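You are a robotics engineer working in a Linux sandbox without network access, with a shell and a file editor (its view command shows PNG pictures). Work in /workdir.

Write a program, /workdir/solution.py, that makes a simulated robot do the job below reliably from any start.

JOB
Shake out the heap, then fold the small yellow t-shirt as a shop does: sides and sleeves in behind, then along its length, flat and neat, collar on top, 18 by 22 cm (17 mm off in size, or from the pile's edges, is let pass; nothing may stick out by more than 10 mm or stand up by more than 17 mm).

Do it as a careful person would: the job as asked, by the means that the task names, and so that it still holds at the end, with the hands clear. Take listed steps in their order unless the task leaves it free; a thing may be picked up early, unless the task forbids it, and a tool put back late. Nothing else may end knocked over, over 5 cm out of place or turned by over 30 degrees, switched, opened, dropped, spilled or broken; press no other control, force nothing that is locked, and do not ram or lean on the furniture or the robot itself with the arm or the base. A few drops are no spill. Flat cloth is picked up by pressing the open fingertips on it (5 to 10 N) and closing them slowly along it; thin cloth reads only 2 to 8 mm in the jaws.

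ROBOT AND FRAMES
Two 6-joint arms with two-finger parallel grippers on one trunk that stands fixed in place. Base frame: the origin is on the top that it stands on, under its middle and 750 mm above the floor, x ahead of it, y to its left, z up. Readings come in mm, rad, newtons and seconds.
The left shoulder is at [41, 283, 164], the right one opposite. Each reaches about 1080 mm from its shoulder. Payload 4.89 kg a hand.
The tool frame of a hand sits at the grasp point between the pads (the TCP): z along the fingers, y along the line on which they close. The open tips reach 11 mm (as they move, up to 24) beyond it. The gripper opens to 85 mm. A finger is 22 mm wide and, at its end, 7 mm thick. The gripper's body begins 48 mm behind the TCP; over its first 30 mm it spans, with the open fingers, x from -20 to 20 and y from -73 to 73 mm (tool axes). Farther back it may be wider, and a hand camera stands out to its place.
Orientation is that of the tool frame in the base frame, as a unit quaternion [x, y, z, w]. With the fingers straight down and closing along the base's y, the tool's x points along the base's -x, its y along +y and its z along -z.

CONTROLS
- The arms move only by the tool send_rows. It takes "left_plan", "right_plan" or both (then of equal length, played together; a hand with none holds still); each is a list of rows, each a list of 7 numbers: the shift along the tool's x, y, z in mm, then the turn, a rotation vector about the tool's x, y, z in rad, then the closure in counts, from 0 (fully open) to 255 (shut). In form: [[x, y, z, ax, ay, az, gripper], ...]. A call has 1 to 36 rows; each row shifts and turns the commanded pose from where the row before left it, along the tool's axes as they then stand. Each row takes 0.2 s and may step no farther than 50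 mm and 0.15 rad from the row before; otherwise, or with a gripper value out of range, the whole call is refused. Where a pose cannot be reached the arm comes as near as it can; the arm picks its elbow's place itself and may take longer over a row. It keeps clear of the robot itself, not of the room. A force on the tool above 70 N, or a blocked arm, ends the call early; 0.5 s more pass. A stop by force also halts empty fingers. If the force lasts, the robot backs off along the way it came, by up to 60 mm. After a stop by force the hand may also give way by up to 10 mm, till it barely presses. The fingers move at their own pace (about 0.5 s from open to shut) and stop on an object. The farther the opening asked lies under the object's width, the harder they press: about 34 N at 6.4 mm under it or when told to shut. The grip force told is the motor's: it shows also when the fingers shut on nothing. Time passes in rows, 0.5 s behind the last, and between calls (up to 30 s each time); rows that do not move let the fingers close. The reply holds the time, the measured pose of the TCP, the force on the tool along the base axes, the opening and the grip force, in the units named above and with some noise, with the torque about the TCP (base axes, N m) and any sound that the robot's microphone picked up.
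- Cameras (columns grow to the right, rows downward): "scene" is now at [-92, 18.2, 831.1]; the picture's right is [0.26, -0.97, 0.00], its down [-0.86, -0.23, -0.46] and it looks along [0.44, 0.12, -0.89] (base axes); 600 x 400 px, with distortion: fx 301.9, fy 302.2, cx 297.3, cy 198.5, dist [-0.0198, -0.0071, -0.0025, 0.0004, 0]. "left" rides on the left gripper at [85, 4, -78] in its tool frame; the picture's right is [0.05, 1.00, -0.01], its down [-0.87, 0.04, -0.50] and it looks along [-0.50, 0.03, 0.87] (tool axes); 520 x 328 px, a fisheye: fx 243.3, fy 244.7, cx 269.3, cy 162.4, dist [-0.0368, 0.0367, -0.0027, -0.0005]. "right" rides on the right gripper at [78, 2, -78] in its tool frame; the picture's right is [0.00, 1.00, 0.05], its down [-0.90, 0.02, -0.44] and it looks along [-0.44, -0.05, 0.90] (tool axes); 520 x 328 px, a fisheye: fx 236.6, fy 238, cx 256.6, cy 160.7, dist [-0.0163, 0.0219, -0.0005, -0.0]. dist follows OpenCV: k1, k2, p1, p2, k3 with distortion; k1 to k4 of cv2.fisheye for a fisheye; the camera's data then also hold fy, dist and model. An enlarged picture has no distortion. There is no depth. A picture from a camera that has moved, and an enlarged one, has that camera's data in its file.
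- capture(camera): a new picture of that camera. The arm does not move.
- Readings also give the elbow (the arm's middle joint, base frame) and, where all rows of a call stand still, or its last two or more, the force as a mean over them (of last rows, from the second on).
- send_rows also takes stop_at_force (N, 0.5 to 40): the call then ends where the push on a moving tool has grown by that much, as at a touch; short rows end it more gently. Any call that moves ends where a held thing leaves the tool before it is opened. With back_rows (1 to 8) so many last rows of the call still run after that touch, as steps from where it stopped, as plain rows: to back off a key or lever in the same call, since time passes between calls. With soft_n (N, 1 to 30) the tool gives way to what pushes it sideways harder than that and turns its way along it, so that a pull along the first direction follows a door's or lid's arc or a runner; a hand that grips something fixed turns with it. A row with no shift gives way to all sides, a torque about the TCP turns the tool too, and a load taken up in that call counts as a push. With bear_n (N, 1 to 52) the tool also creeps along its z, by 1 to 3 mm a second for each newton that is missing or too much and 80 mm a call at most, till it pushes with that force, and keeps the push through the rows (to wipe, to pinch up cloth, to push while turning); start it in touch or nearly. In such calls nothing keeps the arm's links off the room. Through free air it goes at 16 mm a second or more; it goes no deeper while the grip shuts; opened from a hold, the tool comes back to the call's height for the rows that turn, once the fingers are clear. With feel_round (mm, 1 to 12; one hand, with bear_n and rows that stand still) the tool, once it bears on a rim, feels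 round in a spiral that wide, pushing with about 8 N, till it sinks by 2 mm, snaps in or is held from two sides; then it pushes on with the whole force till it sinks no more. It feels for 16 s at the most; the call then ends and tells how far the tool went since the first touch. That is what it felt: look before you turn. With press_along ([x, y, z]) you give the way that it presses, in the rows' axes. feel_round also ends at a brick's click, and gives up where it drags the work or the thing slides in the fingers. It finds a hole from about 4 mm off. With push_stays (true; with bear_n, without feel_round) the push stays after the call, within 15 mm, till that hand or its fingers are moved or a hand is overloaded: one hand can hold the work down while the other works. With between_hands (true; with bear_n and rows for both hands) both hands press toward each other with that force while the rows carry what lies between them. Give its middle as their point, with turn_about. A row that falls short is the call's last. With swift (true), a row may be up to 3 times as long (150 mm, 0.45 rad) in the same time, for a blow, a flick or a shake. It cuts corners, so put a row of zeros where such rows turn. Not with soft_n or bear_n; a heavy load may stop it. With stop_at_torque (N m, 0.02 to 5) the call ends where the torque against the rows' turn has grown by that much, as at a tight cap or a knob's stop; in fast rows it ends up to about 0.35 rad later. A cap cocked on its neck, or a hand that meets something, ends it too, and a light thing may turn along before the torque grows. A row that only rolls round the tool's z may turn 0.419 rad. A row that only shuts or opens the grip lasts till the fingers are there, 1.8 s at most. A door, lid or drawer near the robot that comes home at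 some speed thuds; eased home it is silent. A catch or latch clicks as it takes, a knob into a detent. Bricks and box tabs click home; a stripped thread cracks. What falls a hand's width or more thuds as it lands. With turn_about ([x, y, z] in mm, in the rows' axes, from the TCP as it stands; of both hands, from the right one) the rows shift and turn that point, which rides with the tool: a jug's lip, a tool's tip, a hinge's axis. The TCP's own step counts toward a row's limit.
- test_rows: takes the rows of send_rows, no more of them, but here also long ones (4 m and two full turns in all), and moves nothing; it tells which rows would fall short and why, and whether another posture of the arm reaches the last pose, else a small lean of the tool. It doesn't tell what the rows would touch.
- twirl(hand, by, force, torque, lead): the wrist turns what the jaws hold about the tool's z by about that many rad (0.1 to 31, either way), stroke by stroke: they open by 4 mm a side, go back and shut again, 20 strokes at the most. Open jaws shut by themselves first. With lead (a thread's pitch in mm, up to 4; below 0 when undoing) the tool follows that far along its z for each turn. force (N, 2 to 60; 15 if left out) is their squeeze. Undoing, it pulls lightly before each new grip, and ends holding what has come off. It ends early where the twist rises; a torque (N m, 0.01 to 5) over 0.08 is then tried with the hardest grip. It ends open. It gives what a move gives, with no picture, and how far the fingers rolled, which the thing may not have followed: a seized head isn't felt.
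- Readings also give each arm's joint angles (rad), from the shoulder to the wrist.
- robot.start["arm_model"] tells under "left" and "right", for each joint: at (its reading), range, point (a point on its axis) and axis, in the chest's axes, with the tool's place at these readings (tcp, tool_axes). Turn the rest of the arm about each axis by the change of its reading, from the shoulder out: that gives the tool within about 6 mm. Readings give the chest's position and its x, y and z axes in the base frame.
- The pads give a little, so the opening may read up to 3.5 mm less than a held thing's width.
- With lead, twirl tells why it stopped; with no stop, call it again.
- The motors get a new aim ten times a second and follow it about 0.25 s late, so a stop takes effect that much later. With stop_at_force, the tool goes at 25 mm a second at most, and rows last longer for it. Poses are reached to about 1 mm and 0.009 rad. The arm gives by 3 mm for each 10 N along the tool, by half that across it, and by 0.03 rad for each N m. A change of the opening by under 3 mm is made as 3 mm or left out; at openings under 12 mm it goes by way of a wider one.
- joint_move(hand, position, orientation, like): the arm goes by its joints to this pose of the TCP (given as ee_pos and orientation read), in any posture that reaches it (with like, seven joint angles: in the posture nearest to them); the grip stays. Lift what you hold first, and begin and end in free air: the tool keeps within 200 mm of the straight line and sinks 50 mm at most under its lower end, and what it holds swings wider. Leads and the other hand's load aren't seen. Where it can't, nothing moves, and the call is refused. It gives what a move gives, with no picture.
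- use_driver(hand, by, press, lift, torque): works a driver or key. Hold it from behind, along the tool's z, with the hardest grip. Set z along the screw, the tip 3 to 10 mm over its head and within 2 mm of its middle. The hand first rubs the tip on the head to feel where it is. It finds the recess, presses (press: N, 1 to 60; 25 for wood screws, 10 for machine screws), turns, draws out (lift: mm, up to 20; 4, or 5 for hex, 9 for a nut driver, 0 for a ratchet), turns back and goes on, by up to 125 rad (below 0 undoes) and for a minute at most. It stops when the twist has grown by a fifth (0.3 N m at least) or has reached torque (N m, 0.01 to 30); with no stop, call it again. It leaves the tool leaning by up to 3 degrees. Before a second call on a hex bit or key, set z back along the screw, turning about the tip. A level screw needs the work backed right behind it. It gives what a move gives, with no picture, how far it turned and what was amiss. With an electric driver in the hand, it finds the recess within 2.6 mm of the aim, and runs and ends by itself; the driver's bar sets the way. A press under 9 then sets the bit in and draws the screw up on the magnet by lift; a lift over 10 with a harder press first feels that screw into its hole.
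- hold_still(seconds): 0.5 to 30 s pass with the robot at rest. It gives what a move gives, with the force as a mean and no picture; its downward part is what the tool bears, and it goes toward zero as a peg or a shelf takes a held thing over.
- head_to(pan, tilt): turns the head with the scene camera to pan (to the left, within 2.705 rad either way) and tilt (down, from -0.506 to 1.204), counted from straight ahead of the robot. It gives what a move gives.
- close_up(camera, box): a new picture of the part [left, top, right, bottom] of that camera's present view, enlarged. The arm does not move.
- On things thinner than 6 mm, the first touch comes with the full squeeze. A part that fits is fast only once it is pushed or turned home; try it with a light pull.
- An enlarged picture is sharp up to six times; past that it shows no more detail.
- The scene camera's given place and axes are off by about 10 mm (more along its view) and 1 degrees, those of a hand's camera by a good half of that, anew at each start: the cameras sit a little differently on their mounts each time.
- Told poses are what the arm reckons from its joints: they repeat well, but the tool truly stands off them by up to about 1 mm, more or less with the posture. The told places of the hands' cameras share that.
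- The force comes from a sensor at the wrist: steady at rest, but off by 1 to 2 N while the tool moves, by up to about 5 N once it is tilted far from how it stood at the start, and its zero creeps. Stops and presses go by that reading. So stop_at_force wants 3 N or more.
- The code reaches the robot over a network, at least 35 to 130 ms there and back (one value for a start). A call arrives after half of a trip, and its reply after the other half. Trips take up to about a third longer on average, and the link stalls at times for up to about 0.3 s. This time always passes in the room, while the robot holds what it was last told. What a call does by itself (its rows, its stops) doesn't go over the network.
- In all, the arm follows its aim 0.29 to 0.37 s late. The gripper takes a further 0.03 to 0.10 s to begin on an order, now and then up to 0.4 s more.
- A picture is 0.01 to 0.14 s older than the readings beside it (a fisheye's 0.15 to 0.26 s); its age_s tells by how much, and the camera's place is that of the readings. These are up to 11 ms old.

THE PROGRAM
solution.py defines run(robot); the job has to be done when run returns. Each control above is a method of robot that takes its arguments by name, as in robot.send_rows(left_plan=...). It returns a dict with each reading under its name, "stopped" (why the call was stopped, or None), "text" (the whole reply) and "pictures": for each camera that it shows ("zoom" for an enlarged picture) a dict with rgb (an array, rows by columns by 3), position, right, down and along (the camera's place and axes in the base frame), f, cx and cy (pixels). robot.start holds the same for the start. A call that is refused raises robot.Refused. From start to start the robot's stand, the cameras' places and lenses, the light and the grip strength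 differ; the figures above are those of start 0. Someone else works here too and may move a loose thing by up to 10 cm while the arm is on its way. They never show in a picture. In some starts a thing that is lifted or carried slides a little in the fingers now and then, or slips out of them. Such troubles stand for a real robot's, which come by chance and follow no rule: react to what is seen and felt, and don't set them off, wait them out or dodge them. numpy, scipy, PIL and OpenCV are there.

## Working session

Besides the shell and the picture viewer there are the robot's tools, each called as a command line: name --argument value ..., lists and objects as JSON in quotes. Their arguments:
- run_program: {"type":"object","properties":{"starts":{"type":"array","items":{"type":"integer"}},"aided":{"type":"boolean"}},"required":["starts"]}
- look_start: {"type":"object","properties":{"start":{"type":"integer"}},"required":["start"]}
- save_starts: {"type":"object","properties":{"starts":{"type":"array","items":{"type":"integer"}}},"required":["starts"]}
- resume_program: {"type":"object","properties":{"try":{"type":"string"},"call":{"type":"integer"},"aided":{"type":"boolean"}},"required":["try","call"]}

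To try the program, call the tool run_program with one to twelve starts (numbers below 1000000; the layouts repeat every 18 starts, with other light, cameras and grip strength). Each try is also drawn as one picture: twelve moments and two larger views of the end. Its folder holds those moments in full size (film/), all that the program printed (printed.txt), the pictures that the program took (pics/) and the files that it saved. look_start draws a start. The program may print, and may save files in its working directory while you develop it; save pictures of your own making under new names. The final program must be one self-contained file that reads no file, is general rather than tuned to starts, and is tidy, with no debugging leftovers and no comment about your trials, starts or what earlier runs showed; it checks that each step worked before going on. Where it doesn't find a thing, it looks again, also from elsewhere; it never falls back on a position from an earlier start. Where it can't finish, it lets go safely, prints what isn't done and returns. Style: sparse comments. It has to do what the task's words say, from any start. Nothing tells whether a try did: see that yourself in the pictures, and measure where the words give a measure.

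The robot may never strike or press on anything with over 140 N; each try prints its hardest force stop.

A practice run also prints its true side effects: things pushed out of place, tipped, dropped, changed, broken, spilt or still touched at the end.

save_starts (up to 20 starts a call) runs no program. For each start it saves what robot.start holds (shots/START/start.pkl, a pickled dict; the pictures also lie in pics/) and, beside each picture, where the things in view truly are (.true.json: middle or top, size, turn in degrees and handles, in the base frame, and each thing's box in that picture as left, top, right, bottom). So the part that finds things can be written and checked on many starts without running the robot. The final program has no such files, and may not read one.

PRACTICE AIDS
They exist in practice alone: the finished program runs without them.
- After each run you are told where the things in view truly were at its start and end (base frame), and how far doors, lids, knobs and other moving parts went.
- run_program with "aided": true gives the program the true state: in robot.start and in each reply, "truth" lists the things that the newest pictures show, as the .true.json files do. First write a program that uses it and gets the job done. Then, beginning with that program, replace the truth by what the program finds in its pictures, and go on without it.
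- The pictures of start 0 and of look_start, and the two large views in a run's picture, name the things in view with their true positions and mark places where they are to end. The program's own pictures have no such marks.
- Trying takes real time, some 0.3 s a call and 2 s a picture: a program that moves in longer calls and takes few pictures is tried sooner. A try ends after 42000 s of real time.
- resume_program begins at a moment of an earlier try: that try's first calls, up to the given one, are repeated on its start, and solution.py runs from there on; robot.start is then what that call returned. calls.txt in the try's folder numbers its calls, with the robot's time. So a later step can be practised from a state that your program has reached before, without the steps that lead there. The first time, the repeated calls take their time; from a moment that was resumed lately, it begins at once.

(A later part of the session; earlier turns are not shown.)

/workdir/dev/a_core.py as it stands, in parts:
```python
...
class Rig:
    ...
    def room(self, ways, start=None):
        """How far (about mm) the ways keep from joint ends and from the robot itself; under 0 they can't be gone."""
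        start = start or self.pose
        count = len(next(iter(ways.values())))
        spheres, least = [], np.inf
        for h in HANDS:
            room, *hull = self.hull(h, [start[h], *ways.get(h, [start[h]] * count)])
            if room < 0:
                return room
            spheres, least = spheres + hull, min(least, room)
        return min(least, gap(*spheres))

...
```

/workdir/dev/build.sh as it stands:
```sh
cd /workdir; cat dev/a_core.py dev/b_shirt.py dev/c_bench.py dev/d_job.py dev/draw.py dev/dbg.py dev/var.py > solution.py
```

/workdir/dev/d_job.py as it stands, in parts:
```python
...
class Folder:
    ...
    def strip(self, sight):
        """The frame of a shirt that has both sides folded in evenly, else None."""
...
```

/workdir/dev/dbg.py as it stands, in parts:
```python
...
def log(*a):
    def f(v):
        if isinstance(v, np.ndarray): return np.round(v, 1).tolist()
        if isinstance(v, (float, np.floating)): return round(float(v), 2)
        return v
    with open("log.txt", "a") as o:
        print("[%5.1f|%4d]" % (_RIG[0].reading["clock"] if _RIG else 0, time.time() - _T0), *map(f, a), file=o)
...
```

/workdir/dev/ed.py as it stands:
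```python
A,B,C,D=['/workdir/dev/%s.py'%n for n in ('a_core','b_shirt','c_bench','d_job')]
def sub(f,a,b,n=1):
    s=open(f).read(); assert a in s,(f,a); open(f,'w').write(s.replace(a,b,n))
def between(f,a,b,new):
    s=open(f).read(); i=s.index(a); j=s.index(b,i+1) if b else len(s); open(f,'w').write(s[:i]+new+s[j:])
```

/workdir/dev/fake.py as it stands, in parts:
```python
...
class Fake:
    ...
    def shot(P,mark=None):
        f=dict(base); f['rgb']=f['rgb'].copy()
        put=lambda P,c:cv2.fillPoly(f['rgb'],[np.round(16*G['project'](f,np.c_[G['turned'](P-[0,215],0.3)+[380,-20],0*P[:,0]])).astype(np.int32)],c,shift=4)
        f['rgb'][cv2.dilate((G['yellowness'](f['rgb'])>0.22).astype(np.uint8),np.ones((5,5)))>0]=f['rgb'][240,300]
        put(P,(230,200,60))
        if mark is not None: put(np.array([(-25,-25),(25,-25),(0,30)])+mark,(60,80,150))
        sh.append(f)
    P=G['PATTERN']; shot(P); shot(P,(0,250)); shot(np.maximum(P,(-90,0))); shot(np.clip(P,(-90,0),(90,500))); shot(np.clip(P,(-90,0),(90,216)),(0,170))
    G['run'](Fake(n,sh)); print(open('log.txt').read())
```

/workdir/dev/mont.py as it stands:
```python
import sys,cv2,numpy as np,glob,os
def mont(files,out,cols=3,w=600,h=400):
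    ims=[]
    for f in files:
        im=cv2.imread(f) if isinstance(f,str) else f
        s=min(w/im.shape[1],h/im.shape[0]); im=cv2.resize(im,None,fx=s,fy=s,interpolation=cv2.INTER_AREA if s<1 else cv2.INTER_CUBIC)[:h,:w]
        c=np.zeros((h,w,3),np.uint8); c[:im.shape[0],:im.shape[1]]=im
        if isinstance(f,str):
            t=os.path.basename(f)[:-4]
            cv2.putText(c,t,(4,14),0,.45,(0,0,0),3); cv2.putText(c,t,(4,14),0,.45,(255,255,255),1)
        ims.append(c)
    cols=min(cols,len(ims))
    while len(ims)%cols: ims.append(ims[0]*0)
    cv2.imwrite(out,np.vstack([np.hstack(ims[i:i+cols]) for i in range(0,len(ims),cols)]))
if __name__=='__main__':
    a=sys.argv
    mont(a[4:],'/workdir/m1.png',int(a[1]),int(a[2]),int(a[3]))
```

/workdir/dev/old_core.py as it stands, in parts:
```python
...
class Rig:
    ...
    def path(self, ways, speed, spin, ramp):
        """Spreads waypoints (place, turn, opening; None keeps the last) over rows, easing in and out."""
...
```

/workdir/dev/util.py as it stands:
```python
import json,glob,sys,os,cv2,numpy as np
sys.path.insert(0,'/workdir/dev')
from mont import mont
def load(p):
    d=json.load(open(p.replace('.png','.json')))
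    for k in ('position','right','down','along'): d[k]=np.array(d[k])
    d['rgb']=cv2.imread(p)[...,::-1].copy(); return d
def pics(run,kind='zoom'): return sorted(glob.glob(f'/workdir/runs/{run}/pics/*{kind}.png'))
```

View /workdir/m1.png

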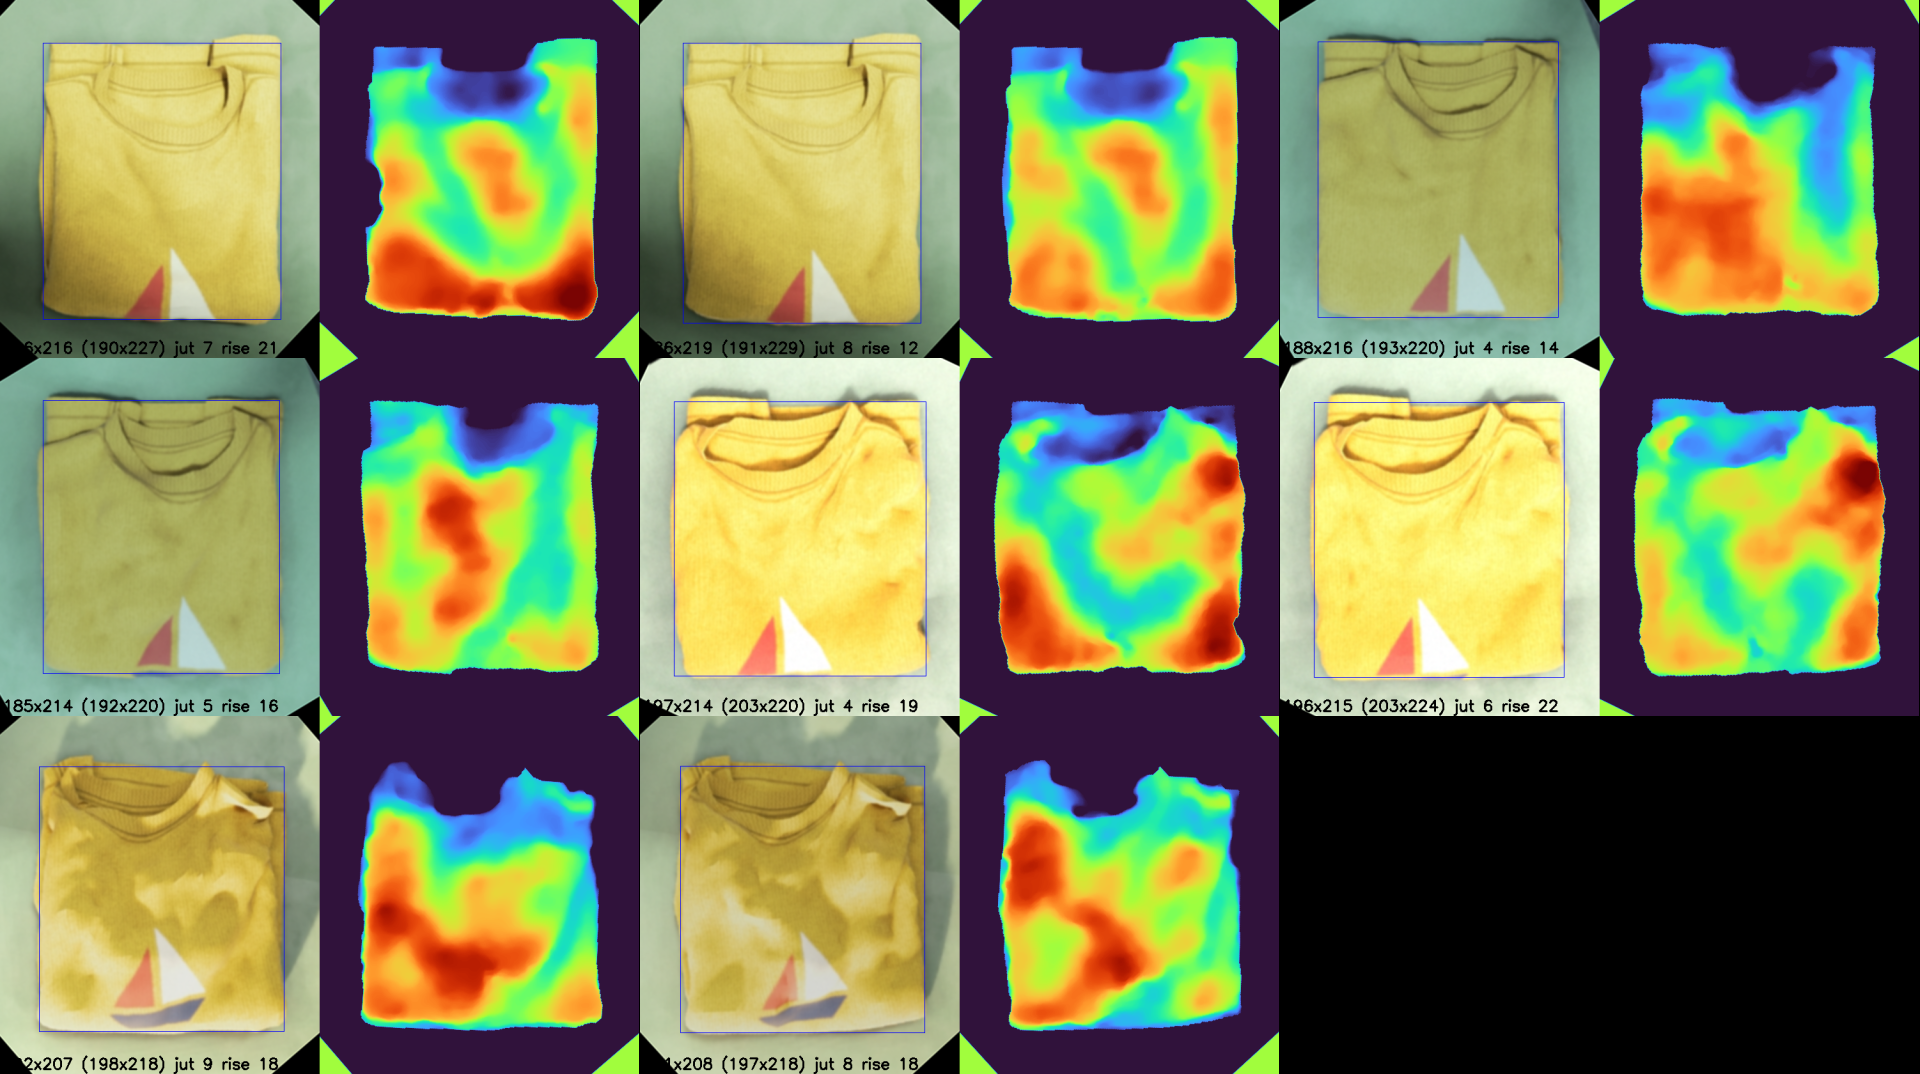

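```bash
cd /workdir && cat > /tmp/e.py <<'EOF'
exec(open('/workdir/dev/ed.py').read())
sub(A,"start = start or self.pose","start = {**self.pose, **(start or {})}")
sub('/workdir/dev/fake.py',"np.maximum(P,(-90,0))); shot(np.clip(P,(-90,0),(90,500))); shot(np.clip(P,(-90,0),(90,216))","np.maximum(P,(-86,0))); shot(np.clip(P,(-86,0),(86,500))); shot(np.clip(P,(-88,0),(88,216))")
EOF
python /tmp/e.py && sh dev/build.sh && python dev/fake.py 0 2>&1 | cut -c1-200 | grep -v "down\|pinched\|tip \|astray"| tail -50
```

```text
[116.4|  11] look 0 0.78 90.13
[116.4|  11] holds 3.4 corner-shoulder-1; 3.3 corner-neck-1; 3.7 corner-yoke-1; 2.6 corner-cuff-1; 1.8 corner-neck--1;
[116.4|  11] ACT 4 ('corner', 'shoulder', 1) [454.0, 164.0] [574.0, -170.0]
[125.4|  11] span 354.9 368.32
[126.5|  11] stretched l [310.0, 184.2, 419.3] F[0.4, 0.0, 0.3] w4 r [310.0, -184.2, 419.3] F[0.1, 0.0, -0.2] w4 
[128.6|  11] front 0
[128.6|  12] lay 1 31.37 [190.2, 10.2] 1.01 [-0.8, 0.5]
[133.7|  12] laid l [285.8, 167.6, 31.2] F[0.4, 0.0, 0.3] w4 r [90.6, -144.8, 31.2] F[0.1, 0.0, -0.2] w4 
[137.0|  12] look 0 0.53 251.77
[137.0|  12] holds 3.2 corner-yoke-1; 2.9 corner-shoulder-1; 2.1 corner-cuff-1; 0.6 ends; 0.6 ends;
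[137.0|  12] ACT 5 ('corner', 'yoke', 1) [332.0, 156.0] [512.0, -190.0]
[147.3|  12] span 390.02 392.74
[148.4|  12] stretched l [310.0, 196.4, 386.7] F[0.4, 0.0, 0.3] w4 r [310.0, -196.4, 386.7] F[0.1, 0.0, -0.2] w4 
[150.5|  12] front 0
[150.5|  13] lay 1 32.44 [204.4, 2.3] 1.01 [-0.8, 0.5]
[155.4|  13] laid l [306.5, 170.2, 31.1] F[0.4, 0.0, 0.3] w4 r [98.3, -163.0, 31.1] F[0.1, 0.0, -0.2] w4 
[158.5|  13] look 0 0.29 None
[158.5|  13] holds 0.1 tip; 0.1 tip; 0.1 tip; 0.1 tip; -3.0 middle;
[171.7|  13] lay 0 30.59 [312.9, -231.2] -0.08 [-0.1, -1.0]
[177.0|  13] laid l [312.7, -233.6, 31.2] F[0.4, 0.0, 0.3] w4 r [420.0, -430.1, 363.9] F[0.1, 0.0, -0.2] w36 
[180.5|  13] look 0 0.29 None
[180.5|  13] holds 0.1 tip; 0.1 tip; 0.1 tip; 0.0 tip; -3.0 middle;
[193.7|  14] lay 0 30.59 [312.9, -231.2] -0.08 [-0.1, -1.0]
[199.0|  14] laid l [312.7, -233.6, 31.2] F[0.4, 0.0, 0.3] w4 r [420.0, -430.1, 363.9] F[0.1, 0.0, -0.2] w36 
[202.5|  14] look 0 0.29 None
[202.5|  14] holds 0.1 tip; 0.1 tip; 0.1 tip; 0.0 tip; -3.0 middle;
[215.7|  14] lay 0 30.59 [312.9, -231.2] -0.08 [-0.1, -1.0]
[221.0|  14] laid l [312.7, -233.6, 31.2] F[0.4, 0.0, 0.3] w4 r [420.0, -430.1, 363.9] F[0.1, 0.0, -0.2] w36 
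[224.5|  14] look 0 0.29 None
[224.5|  14] holds 0.1 tip; 0.1 tip; 0.1 tip; 0.0 tip; -3.0 middle;
[237.7|  14] lay 0 30.59 [312.9, -231.2] -0.08 [-0.1, -1.0]
[243.0|  14] laid l [312.7, -233.6, 31.2] F[0.4, 0.0, 0.3] w4 r [420.0, -430.1, 363.9] F[0.1, 0.0, -0.2] w36 
[246.5|  14] look 0 0.29 None
[246.5|  14] holds 0.1 tip; 0.1 tip; 0.1 tip; 0.0 tip; -3.0 middle;
[259.7|  15] lay 0 30.59 [312.9, -231.2] -0.08 [-0.1, -1.0]
[265.0|  15] laid l [312.7, -233.6, 31.2] F[0.4, 0.0, 0.3] w4 r [420.0, -430.1, 363.9] F[0.1, 0.0, -0.2] w36 
[268.5|  15] look 0 0.29 None
[268.5|  15] holds 0.1 tip; 0.1 tip; 0.1 tip; 0.0 tip; -3.0 middle;
[281.7|  15] lay 0 30.59 [312.9, -231.2] -0.08 [-0.1, -1.0]
[287.0|  15] laid l [312.7, -233.6, 31.2] F[0.4, 0.0, 0.3] w4 r [420.0, -430.1, 363.9] F[0.1, 0.0, -0.2] w36 
[290.5|  15] look 0 0.29 None
[290.5|  15] holds 0.1 tip; 0.1 tip; 0.1 tip; 0.0 tip; -3.0 middle;
[303.7|  15] lay 0 30.59 [312.9, -231.2] -0.08 [-0.1, -1.0]
[309.0|  15] laid l [312.7, -233.6, 31.2] F[0.4, 0.0, 0.3] w4 r [420.0, -430.1, 363.9] F[0.1, 0.0, -0.2] w36 
[312.5|  16] look 0 0.29 None
[312.5|  16] holds 0.1 tip; 0.1 tip; 0.1 tip; 0.0 tip; -3.0 middle;
[325.7|  16] lay 0 30.59 [312.9, -231.2] -0.08 [-0.1, -1.0]
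[331.0|  16] laid l [312.7, -233.6, 31.2] F[0.4, 0.0, 0.3] w4 r [420.0, -430.1, 363.9] F[0.1, 0.0, -0.2] w36 
[334.5|  16] ACT 14 gave up
```

```bash
cd /workdir && cut -c1-220 /tmp/f/log.txt | grep -v "down\|pinched\|tip \|astray"| sed -n 5,26p
```

```text
[ 68.6|   1] lay 0 31.74 [318.9, -231.6] -0.05 [-0.1, -1.0]
[ 73.9|   1] laid l [318.8, -234.0, 31.2] F[0.4, 0.0, 0.3] w4 r [420.0, -430.0, 364.0] F[0.1, 0.0, -0.2] w36 
[ 77.4|   2] look 0 1.02 85.66
[ 77.4|   2] holds 4.1 corner-yoke-1; 3.8 corner-shoulder-1; 3.7 corner-yoke-1; 3.7 corner-neck-1; 3.4 corner-shoulder-1;
[ 77.4|   2] ACT 2 ('corner', 'yoke', 1) [248.0, 122.0] [308.0, -254.0]
[ 86.0|   2] span 380.76 392.74
[ 87.1|   2] stretched l [310.0, 196.4, 386.7] F[0.4, 0.0, 0.3] w4 r [310.0, -196.4, 386.7] F[0.1, 0.0, -0.2] w4 
[ 89.2|   2] front 0
[ 89.2|   2] lay 1 32.44 [204.4, 2.3] 1.01 [-0.8, 0.5]
[ 94.1|   2] laid l [306.5, 170.2, 31.1] F[0.4, 0.0, 0.3] w4 r [98.3, -163.0, 31.1] F[0.1, 0.0, -0.2] w4 
[ 97.2|   3] look 0 1.02 85.66
[ 97.2|   8] plan 1 5.43 [262.4, -111.9] 2.13 [-0.8, -0.5] 0.1 [432.1, -245.8] [-0.5, 0.8] 2.02
[ 97.2|  10] plan -1 22.69 [473.8, 65.4] 1.71 [1.0, 0.1] 0.7 [429.9, -146.3] [-0.1, 1.0] 2.44
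[ 97.2|  10] holds 6.3 hem-yoke-1; 5.9 hem-yoke-1; 3.8 corner-shoulder-1; 3.7 corner-neck-1; 4.1 corner-yoke-1;
[ 97.2|  10] ACT 3 ('hem', 'yoke', 1) [248.0, 122.0] [358.0, -236.0]
[105.8|  11] span 374.52 393.0
[107.1|  11] stretched l [310.0, 196.5, 379.3] F[0.4, 0.0, 0.3] w4 r [310.0, -196.5, 379.3] F[0.1, 0.0, -0.2] w4 
[109.2|  11] front 160
[109.2|  11] last lay -1 False [133.2, 17.5] 340.3 1.71 [-0.3, -0.0] [473.8, 65.4] 7.3 1.71 [-0.7, -0.1]
[109.2|  11] lay -1 34.11 [440.2, -98.6] 1.43 [1.0, -0.1]
[113.5|  11] laid l [482.8, 93.9, 25.7] F[0.4, 0.0, 0.3] w4 r [428.1, -295.3, 25.7] F[0.1, 0.0, -0.2] w4 
[116.4|  11] look 0 0.78 90.13
```

```bash
cd /workdir && sed -i "s/^    G\['run'\](Fake/    G['Spreader'].front_in_sight=lambda s:False\n    G['run'](Fake/" dev/fake.py && python dev/fake.py 0 2>&1 | cut -c1-200 | grep -v "down\|pinched\|tip \|astray"| tail -28
```

```text
[ 97.2|  10] plan -1 22.69 [473.8, 65.4] 1.71 [1.0, 0.1] 0.7 [429.9, -146.3] [-0.1, 1.0] 2.44
[ 97.2|  10] holds 6.3 hem-yoke-1; 5.9 hem-yoke-1; 3.8 corner-shoulder-1; 3.7 corner-neck-1; 4.1 corner-yoke-1;
[ 97.2|  10] ACT 3 ('hem', 'yoke', 1) [248.0, 122.0] [358.0, -236.0]
[105.8|  10] span 374.52 393.0
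[107.1|  10] stretched l [310.0, 196.5, 379.3] F[0.4, 0.0, 0.3] w4 r [310.0, -196.5, 379.3] F[0.1, 0.0, -0.2] w4 
[109.2|  10] last lay -1 True [133.2, 17.5] 340.3 1.71 [-0.3, -0.0] [473.8, 65.4] 7.3 1.71 [-0.7, -0.1]
[113.3|  10] laid l [461.8, 262.1, 25.7] F[0.4, 0.0, 0.3] w4 r [516.5, -127.1, 25.7] F[0.1, 0.0, -0.2] w4 
[116.2|  11] look 1 0.77 72.54
[116.2|  11] half 72.54 crease [0, 0, 0, 0, 1, 0, -1, 0, 0, 0, 0, -1, 0, 0, 0, 1, 1, 0, 0, 0, 0, 0, 0] body [154, 154, 155, 156, 154, 154, 155, 155, 156, 154, 155, 155] hem [1, 0, 0, 0, 0, 0, 0, 0, 0,
[116.2|  11] ACT 4 fold 0.4 [0.0, 0.0] [562.5, -174.0] [557.6, 125.4] [476.6, -200.9] [309.6, 47.6]
[125.4|  11] folded l [300.7, 44.8, 30.9] F[0.4, 0.0, 0.3] w4 r [467.7, -203.7, 30.9] F[0.1, 0.0, -0.2] w4 
[128.3|  11] look 2 0.53 249.02
[128.3|  11] strip [87, 88, 88, 87, 87, 88, 88, 87, 87, 86, 86, 87, 87, 86, 87, 87, 88, 87, 87, 85, 86, 87, 88] [-88, -87, -89, -88, -87, -87, -87, -86, -88, -87, -87, -86, -87, -87, -88, -88, -88, -8
[128.3|  11] top 425.8 [[68.0, 404.5], [-68.0, 404.5]]
[128.3|  11] ACT 5 fold 0.4 [0.2, 0.2] [395.0, 158.0] [265.2, 117.1] [496.3, -163.6] [366.6, -204.5]
[138.5|  11] folded l [503.0, -169.4, 36.5] F[0.4, 0.0, 0.3] w4 r [364.4, -213.1, 36.5] F[0.1, 0.0, -0.2] w4 
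[141.8|  11] look 3 0.28 None
[148.6|  12] PACKET 180x220 (184x222) jut 2 rise nan
[171.6|  13] PACKET 180x220 (184x222) jut 2 rise nan
[171.6|  13] Traceback (most recent call last):
  File "<string>", line 1628, in run
  File "<string>", line 1528, in run
  File "<string>", line 1202, in flatten
  File "<string>", line 923, in pat
IndexError: list index out of range

[171.6|  13] fail l [410.0, 190.0, 364.0] F[0.4, 0.0, 0.3] w36 r [410.3, -189.8, 364.0] F[0.1, 0.0, -0.2] w36 
```

run_program --starts '[0,1,2,3,4,5,7,8,9,12,14,17]' --aided true

```text
start 0: the program ran to its end; ended at 228 s after 129 calls; force stops 0; side effects: none; picture: runs/013_start0/film.png
truly, at the start (base frame, mm): small yellow t-shirt middle [333.0, 21.0, 22.0], its own corners (two of the hem, then the upper outer ends) [[409.0, 45.0, -8.0], [341.0, 18.0, -9.0], [262.0, 104.0, -9.0], [405.0, -40.0, -9.0]], the middle of its top edge [247.0, 22.0, -5.0], 21% lying open
truly, at the end (base frame, mm): small yellow t-shirt middle [441.0, -99.0, 2.0], its own corners (two of the hem, then the upper outer ends) [[482.0, -199.0, 1.0], [441.0, -202.0, 5.0], [471.0, -72.0, 3.0], [389.0, -134.0, 4.0]], the middle of its top edge [465.0, -204.0, 10.0], 26% lying open

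start 1: the program ran to its end; ended at 292 s after 174 calls; force stops 0; side effects: none; picture: runs/013_start1/film.png
truly, at the start (base frame, mm): small yellow t-shirt middle [262.0, 23.0, 33.0], its own corners (two of the hem, then the upper outer ends) [[321.0, 12.0, -1.0], [270.0, 0.0, 11.0], [210.0, 85.0, -2.0], [273.0, -64.0, 3.0]], the middle of its top edge [184.0, 32.0, -1.0], 18% lying open
truly, at the end (base frame, mm): small yellow t-shirt middle [401.0, 294.0, 8.0], its own corners (two of the hem, then the upper outer ends) [[459.0, 390.0, 5.0], [479.0, 366.0, 9.0], [419.0, 274.0, 11.0], [466.0, 271.0, 11.0]], the middle of its top edge [464.0, 376.0, 13.0], 25% lying open
truly, parts that move: brown order carton back bottom flap turns from 90 (shut) to 0 (open) degrees: 0 at the start, 0 to 0 on the way, 0 at the end

start 2: the program ran to its end; ended at 243 s after 143 calls; force stops 0; side effects: none; picture: runs/013_start2/film.png
truly, at the start (base frame, mm): small yellow t-shirt middle [384.0, 10.0, 27.0], its own corners (two of the hem, then the upper outer ends) [[448.0, -37.0, -4.0], [387.0, 2.0, -4.0], [410.0, 117.0, -4.0], [376.0, -84.0, -4.0]], the middle of its top edge [335.0, 81.0, 0.0], 21% lying open
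truly, at the end (base frame, mm): small yellow t-shirt middle [392.0, -53.0, 6.0], its own corners (two of the hem, then the upper outer ends) [[434.0, -162.0, 5.0], [383.0, -169.0, 6.0], [446.0, -47.0, 3.0], [345.0, -72.0, 13.0]], the middle of its top edge [399.0, -150.0, 1.0], 27% lying open

start 3: the program ran to its end; ended at 184 s after 117 calls; force stops 0; side effects: none; picture: runs/013_start3/film.png
truly, at the start (base frame, mm): small yellow t-shirt middle [361.0, -33.0, 29.0], its own corners (two of the hem, then the upper outer ends) [[410.0, -25.0, -1.0], [398.0, -14.0, -1.0], [306.0, 44.0, -1.0], [446.0, -38.0, -1.0]], the middle of its top edge [346.0, -34.0, 3.0], 18% lying open
truly, at the end (base frame, mm): small yellow t-shirt middle [413.0, 23.0, 9.0], its own corners (two of the hem, then the upper outer ends) [[406.0, 154.0, 10.0], [443.0, 132.0, 6.0], [363.0, 63.0, 12.0], [432.0, -47.0, 6.0]], the middle of its top edge [401.0, 121.0, 11.0], 27% lying open

start 4: the program ran to its end; ended at 225 s after 138 calls; force stops 0; side effects: none; picture: runs/013_start4/film.png
truly, at the start (base frame, mm): small yellow t-shirt middle [380.0, -68.0, 33.0], its own corners (two of the hem, then the upper outer ends) [[361.0, 9.0, -2.0], [381.0, -71.0, 13.0], [313.0, -100.0, 23.0], [438.0, -88.0, -2.0]], the middle of its top edge [282.0, -81.0, 1.0], 15% lying open
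truly, at the end (base frame, mm): small yellow t-shirt middle [267.0, 89.0, 8.0], its own corners (two of the hem, then the upper outer ends) [[214.0, 192.0, 4.0], [261.0, 186.0, 12.0], [215.0, 107.0, 5.0], [324.0, 127.0, 13.0]], the middle of its top edge [239.0, 185.0, 14.0], 25% lying open

start 5: the program ran to its end; ended at 188 s after 103 calls; force stops 0; side effects: none; picture: runs/013_start5/film.png
truly, at the start (base frame, mm): small yellow t-shirt middle [235.0, 4.0, 20.0], its own corners (two of the hem, then the upper outer ends) [[310.0, 58.0, -5.0], [235.0, 27.0, 24.0], [188.0, 110.0, -6.0], [282.0, -69.0, -6.0]], the middle of its top edge [147.0, 37.0, -1.0], 20% lying open
truly, at the end (base frame, mm): small yellow t-shirt middle [328.0, -152.0, 6.0], its own corners (two of the hem, then the upper outer ends) [[315.0, -251.0, 2.0], [260.0, -251.0, 4.0], [371.0, -144.0, 6.0], [260.0, -180.0, 10.0]], the middle of its top edge [325.0, -254.0, 12.0], 26% lying open

start 7: the program ran to its end; ended at 186 s after 111 calls; force stops 0; side effects: none; picture: runs/013_start7/film.png
truly, at the start (base frame, mm): small yellow t-shirt middle [305.0, 3.0, 26.0], its own corners (two of the hem, then the upper outer ends) [[310.0, -102.0, -2.0], [311.0, -39.0, 5.0], [404.0, -86.0, -3.0], [229.0, 88.0, -3.0]], the middle of its top edge [390.0, -25.0, 4.0], 20% lying open
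truly, at the end (base frame, mm): small yellow t-shirt middle [345.0, -146.0, 9.0], its own corners (two of the hem, then the upper outer ends) [[352.0, -253.0, 11.0], [318.0, -248.0, 13.0], [399.0, -166.0, 9.0], [283.0, -159.0, 11.0]], the middle of its top edge [332.0, -245.0, 14.0], 25% lying open
truly, parts that move: brown order carton back bottom flap turns from 90 (shut) to 0 (open) degrees: 0 at the start, 0 to 0 on the way, 0 at the end; brown order carton front bottom flap turns from 90 (shut) to 0 (open) degrees: 0 at the start, 0 to 0 on the way, 0 at the end; brown order carton left bottom flap turns from 90 (shut) to 0 (open) degrees: 0 at the start, 0 to 0 on the way, 0 at the end

start 8: the program ran to its end; ended at 239 s after 146 calls; force stops 1, the hardest at 70 N; side effects: none; picture: runs/013_start8/film.png
truly, at the start (base frame, mm): small yellow t-shirt middle [402.0, 53.0, 20.0], its own corners (two of the hem, then the upper outer ends) [[395.0, -6.0, -4.0], [418.0, 32.0, 13.0], [480.0, -12.0, -7.0], [273.0, 41.0, -7.0]], the middle of its top edge [456.0, 66.0, -7.0], 21% lying open
truly, at the end (base frame, mm): small yellow t-shirt middle [489.0, -54.0, 3.0], its own corners (two of the hem, then the upper outer ends) [[597.0, -88.0, 5.0], [583.0, -127.0, 6.0], [519.0, -9.0, 0.0], [488.0, -112.0, 8.0]], the middle of its top edge [583.0, -96.0, 4.0], 27% lying open

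start 9: the program ran to its end; ended at 211 s after 129 calls; force stops 0; side effects: none; picture: runs/013_start9/film.png
truly, at the start (base frame, mm): small yellow t-shirt middle [420.0, 11.0, 25.0], its own corners (two of the hem, then the upper outer ends) [[497.0, 19.0, -3.0], [438.0, 34.0, -3.0], [376.0, 88.0, -3.0], [469.0, -80.0, -4.0]], the middle of its top edge [327.0, 19.0, 1.0], 21% lying open
truly, at the end (base frame, mm): small yellow t-shirt middle [439.0, 95.0, 8.0], its own corners (two of the hem, then the upper outer ends) [[445.0, 198.0, 4.0], [506.0, 172.0, 2.0], [392.0, 106.0, 11.0], [412.0, 73.0, 10.0]], the middle of its top edge [453.0, 194.0, 7.0], 26% lying open

start 12: the program ran to its end; ended at 228 s after 128 calls; force stops 0; side effects: none; picture: runs/013_start12/film.png
truly, at the start (base frame, mm): small yellow t-shirt middle [256.0, 67.0, 32.0], its own corners (two of the hem, then the upper outer ends) [[188.0, 108.0, 1.0], [253.0, 74.0, 1.0], [241.0, -42.0, 1.0], [254.0, 161.0, 1.0]], the middle of its top edge [313.0, 1.0, 5.0], 20% lying open
truly, at the end (base frame, mm): small yellow t-shirt middle [325.0, 45.0, 12.0], its own corners (two of the hem, then the upper outer ends) [[260.0, -42.0, 10.0], [235.0, -15.0, 14.0], [365.0, 36.0, 14.0], [257.0, 54.0, 14.0]], the middle of its top edge [248.0, -23.0, 16.0], 26% lying open

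start 14: the program ran to its end; ended at 43 s after 28 calls; force stops 0; side effects: kid tee is still touched; picture: runs/013_start14/film.png
truly, at the start (base frame, mm): small yellow t-shirt middle [256.0, -21.0, 32.0], its own corners (two of the hem, then the upper outer ends) [[314.0, -76.0, 1.0], [258.0, -29.0, 1.0], [294.0, 82.0, 1.0], [237.0, -114.0, 1.0]], the middle of its top edge [215.0, 55.0, 5.0], 21% lying open
truly, at the end (base frame, mm): small yellow t-shirt middle [216.0, -28.0, 12.0], its own corners (two of the hem, then the upper outer ends) [[237.0, -84.0, 11.0], [242.0, -178.0, 1.0], [190.0, -232.0, 18.0], [219.0, 203.0, 18.0]], the middle of its top edge [175.0, -22.0, 13.0], 39% lying open
truly, parts that move: brown order carton right top flap turns from 90 (shut) to 0 (open) degrees: -0 at the start, -0 to -0 on the way, -0 at the end; brown order carton back top flap turns from 90 (shut) to 0 (open) degrees: 0 at the start, 0 to 0 on the way, 0 at the end; brown order carton right wall turns from 90 (shut) to 0 (open) degrees: 2 at the start, 2 to 2 on the way, 2 at the end; brown order carton back wall turns from 90 (shut) to 0 (open) degrees: 178 at the start, 178 to 178 on the way, 178 at the end; brown order carton right bottom flap turns from 90 (shut) to 0 (open) degrees: -0 at the start, -0 to -0 on the way, -0 at the end; brown order carton back bottom flap turns from 90 (shut) to 0 (open) degrees: 0 at the start, 0 to 0 on the way, 0 at the end

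start 17: the program ran to its end; ended at 314 s after 161 calls; force stops 0; side effects: none; picture: runs/013_start17/film.png
truly, at the start (base frame, mm): small yellow t-shirt middle [256.0, 54.0, 27.0], its own corners (two of the hem, then the upper outer ends) [[188.0, 95.0, -4.0], [252.0, 61.0, -4.0], [241.0, -55.0, -4.0], [254.0, 148.0, -4.0]], the middle of its top edge [312.0, -12.0, 0.0], 20% lying open
truly, at the end (base frame, mm): small yellow t-shirt middle [399.0, 127.0, 2.0], its own corners (two of the hem, then the upper outer ends) [[242.0, -31.0, 2.0], [221.0, 8.0, 16.0], [476.0, 159.0, 10.0], [445.0, 251.0, 8.0]], the middle of its top edge [545.0, 257.0, -3.0], 50% lying open
truly, parts that move: brown order carton back bottom flap turns from 90 (shut) to 0 (open) degrees: 0 at the start, 0 to 0 on the way, 0 at the end
```

```bash
cd /workdir && cat > dev/pk.py <<'EOF'
import sys,glob,re
sys.path.insert(0,'/workdir/dev')
from mont import mont
import cv2
ims=[]
for d in sorted(glob.glob(f'/workdir/runs/{sys.argv[1]}_start*'),key=lambda d:int(d.split('start')[-1])):
    n=d.split('start')[-1]; o=[]; top=z=None
    if sys.argv[2:] and n not in sys.argv[2:]: continue
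    for l in open(d+'/log.txt'):
        if '] survey' in l: z=float(re.search(r'survey \[(\S+?)[,\]]',l).group(1))
        if '] truth' in l: top=float(re.search(r'top (\S+)',l).group(1))
        if 'PACKET' in l: o.append(l.split('PACKET')[1].strip()+(' T%.0f'%(top-z) if top else ''))
    print(n,' | '.join(o))
    for f in sorted(glob.glob(d+'/p??.jpg'))[0 if sys.argv[2:] else -1:]:
        im=cv2.imread(f); cv2.putText(im,n,(510,40),0,1.3,(255,255,255),3); ims.append(im)
mont(ims,'/workdir/m1.png',3,640,358)
EOF
python dev/sm.py 013 0; python dev/pk.py 013; tail -22 runs/013_start14/log.txt | cut -c1-300
```

```text
0 shoulder_bite:22,rise:0.75,snap:0,extra:22,press:9.0 |1tip w3.3/36.3 |2ends w3.3/4.0 |3corner,cuff,1 w2.4/3.3 F0 |4hem,yoke,1 w3.3/4.0 F0 L-1,True |5fold0.7 w2.4/2.4 |6fold0.4 w6.4/4.4 [227.7|2125] 
1 shoulder_bite:22,rise:0.75,snap:0,extra:22,press:9.0 |1tip w5.9/36.4 |2ends w3.6/6.7 |3corner,cuff,1 w3.1/8.1 F114 |4corner,yoke,1 w7.3/4.5 F0 |5corner,neck,1 w3.9/3.6 F0 |6corner,shoulder,1 w6.4/3.9 F0 |7hem,yoke,1 w4.5/4.5 F923 L1,True |8fold0.2 w2.5/2.5 |9fold0.0 w4.8/1.7 !stopped in row 4 (left hand): the hel |10fold0.0 w3.1/4.8 [292.3|2872] 
2 shoulder_bite:22,rise:0.75,snap:0,extra:10,press:6.0 |1tip w36.1/3.0 |2ends w4.9/4.2 |3corner,cuff,1 w3.4/3.0 F0 |4corner,shoulder,1 w4.2/3.0 F908 |5hem,yoke,1 w4.2/3.4 F0 L-1,True |6fold0.7 w2.3/3.0 |7fold0.6 w6.5/3.0 [243.4|2288] 
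3 shoulder_bite:22,rise:0.75,snap:0,extra:22,press:9.0 |1tip w3.6/36.4 |2corner,shoulder,1 w3.6/6.0 |3hem,yoke,1 w4.0/4.8 F0 L-1,True |4fold0.7 w2.9/2.3 |5fold0.3 w1.6/2.9 [184.3|1745] 
4 shoulder_bite:22,rise:0.75,snap:0,extra:10,press:9.0 |1tip w36.5/2.6 |2ends w3.5/6.1 |3corner,shoulder,1 w2.6/4.5 F0 |4hem,yoke,1 w3.8/3.2 F926 L1,True |5fold0.4 w3.5/2.6 |6fold0.4 w0.0/2.6 !the left hand holds no cloth ht joint |7fold0.4 w3.2/3.8 [225.1|2309] 
5 shoulder_bite:22,rise:0.75,snap:0,extra:10,press:9.0 |1tip w2.4/36.7 |2ends w2.4/5.5 |3corner,cuff,1 w2.9/2.4 F0 |4hem,yoke,1 w3.3/4.4 F0 L-1,True |5fold0.7 w2.4/2.4 |6fold0.0 w4.4/2.0 [188.2|2104] 
7 shoulder_bite:22,rise:0.75,snap:0,extra:10,press:6.0 |1tip w3.6/36.4 |2ends w3.2/2.9 |3corner,cuff,1 w3.6/3.2 F0 |4hem,yoke,1 w3.2/3.2 F0 L-1,True |5fold0.7 w2.9/4.0 |6fold0.2 w4.0/0.0 !the right hand holds no cloth  joints |7fold0.2 w2.9/7.2 [185.7|2043] 
8 shoulder_bite:22,rise:0.75,snap:0,extra:22,press:9.0 |1tip w36.3/4.0 |2ends w3.1/4.0 !stopped in row 8 (left hand): the for |3ends w3.6/2.7 |4corner,yoke,1 astray 416.0 w3.1/4.0 F1906 |5hem,yoke,1 w3.6/3.6 F0 L-1,True |6fold0.7 w2.7/4.4 |7fold0.3 w1.7/0.0 !the right hand holds no cloth e tool' |8fold0.7 w3.6/2.7 [239.4|2232] 
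9 shoulder_bite:22,rise:0.75,snap:0,extra:22,press:9.0 |1tip w5.3/36.3 |2ends w2.1/2.8 |3corner,yoke,1 w2.8/3.7 F255 |4hem,yoke,1 w3.2/3.2 F0 L-1,True |5fold0.7 w2.3/2.3 |6fold0.2 w2.8/2.3 [210.8|1997] 
12 shoulder_bite:22,rise:0.75,snap:0,extra:10,press:6.0 |1tip w36.4/5.4 |2ends w3.1/4.1 |3corner,yoke,1 w4.1/4.4 F0 |4corner,shoulder,1 w3.7/4.1 F464 |5hem,yoke,1 astray 108.0 w3.7/4.4 F0 L-1,True |6fold0.8 w2.4/2.7 |7fold0.4 w5.1/3.1 [227.6|2304] 
14 shoulder_bite:22,rise:0.75,snap:0,extra:22,press:6.0 |1tip w36.8/3.7 !the left hand fell short of its aim 7 [ 43.0| 354] 
17 shoulder_bite:22,rise:0.75,snap:0,extra:22,press:9.0 |1tip w36.4/4.1 |2ends w4.4/4.8 |3corner,cuff,-1 w2.7/4.1 F0 |4corner,yoke,1 w4.1/3.7 F0 |5corner,shoulder,1 w4.1/3.7 F766 |6hem,yoke,1 w3.7/3.7 F0 L-1,True |7fold0.7 w2.7/2.4 |8fold0.4 w1.7/1.4 !the right hand holds no cloth -2.793] |9tip w37.1/4.4 |10ends w2.7/4.4 |11corner,yoke,1 w3.1/6.1 F249 |12hem,yoke,1 w3.7/4.1 F0 L-1,True |13fold0.7 w2.4/2.7 |14gaveup [313.9|3005] 
0 177x206 (183x213) jut 6 rise 16 T37 | 177x209 (182x220) jut 9 rise 12 T43 | 178x208 (182x220) jut 9 rise 11 T42 | 180x208 (183x219) jut 9 rise 10 T41
1 168x205 (171x210) jut 3 rise 19 T27 | 170x209 (173x218) jut 7 rise 13 T27 | 170x211 (173x219) jut 7 rise 12 T27 | 169x210 (172x220) jut 9 rise 12 T27
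2 174x210 (178x216) jut 3 rise 14 T36 | 172x211 (177x218) jut 4 rise 20 T29 | 174x212 (177x217) jut 4 rise 25 T27 | 174x214 (179x218) jut 3 rise 20 T27
3 174x219 (179x236) jut 14 rise 17 T43 | 174x222 (180x236) jut 12 rise 16 T31 | 175x222 (180x235) jut 12 rise 15 T30 | 175x222 (179x236) jut 12 rise 17 T31
4 168x205 (173x214) jut 8 rise 17 T31 | 169x206 (172x215) jut 8 rise 13 T31 | 170x207 (174x216) jut 8 rise 13 T31 | 171x206 (174x215) jut 8 rise 11 T31
5 182x204 (187x210) jut 4 rise 16 T33 | 186x210 (188x222) jut 9 rise 9 T39
7 167x204 (173x209) jut 4 rise 15 T30 | 168x207 (170x213) jut 5 rise 9 T30
8 180x213 (186x219) jut 4 rise 10 T36 | 180x212 (185x217) jut 4 rise 10 T32 | 182x214 (186x218) jut 4 rise 10 T31 | 181x214 (185x219) jut 4 rise 8 T31
9 180x207 (187x213) jut 5 rise 13 T43 | 182x209 (188x216) jut 4 rise 14 T43 | 182x210 (187x216) jut 3 rise 13 T33 | 182x209 (187x215) jut 4 rise 12 T32
12 176x209 (182x216) jut 4 rise 11 T32 | 177x212 (180x223) jut 8 rise 11 T30 | 177x212 (180x223) jut 9 rise 8 T30
14 
17 

Traceback (most recent call last):
  File "solution.py", line 1628, in run
    try: _run(robot)
         ~~~~^^^^^^^
  File "solution.py", line 1542, in run
    bench.put_down()
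    ~~~~~~~~~~~~~~^^
  File "solution.py", line 961, in put_down
    self.let_go(HANDS, 50.0)
    ~~~~~~~~~~~^^^^^^^^^^^^^
  File "solution.py", line 915, in let_go
    self.park({h: retreat(now[h], opening) if h in hands else [now[h]] * 4 for h in HANDS})
    ~~~~~~~~~^^^^^^^^^^^^^^^^^^^^^^^^^^^^^^^^^^^^^^^^^^^^^^^^^^^^^^^^^^^^^^^^^^^^^^^^^^^^^^
  File "solution.py", line 826, in park
    rig.go({h: first[h] + ways[h] for h in HANDS}, TRAVEL)
    ~~~~~~^^^^^^^^^^^^^^^^^^^^^^^^^^^^^^^^^^^^^^^^^^^^^^^^
  File "solution.py", line 244, in go
    raise Setback(stopped)
<run_path>.Setback: the left hand fell short of its aim

[ 43.0| 354] fail l [420.6, 429.8, 367.2] F[-0.6, -0.5, -0.4] w47.6 r [234.1, 215.7, 33.4] F[0.5, -0.3, -0.6] w47.6 
```

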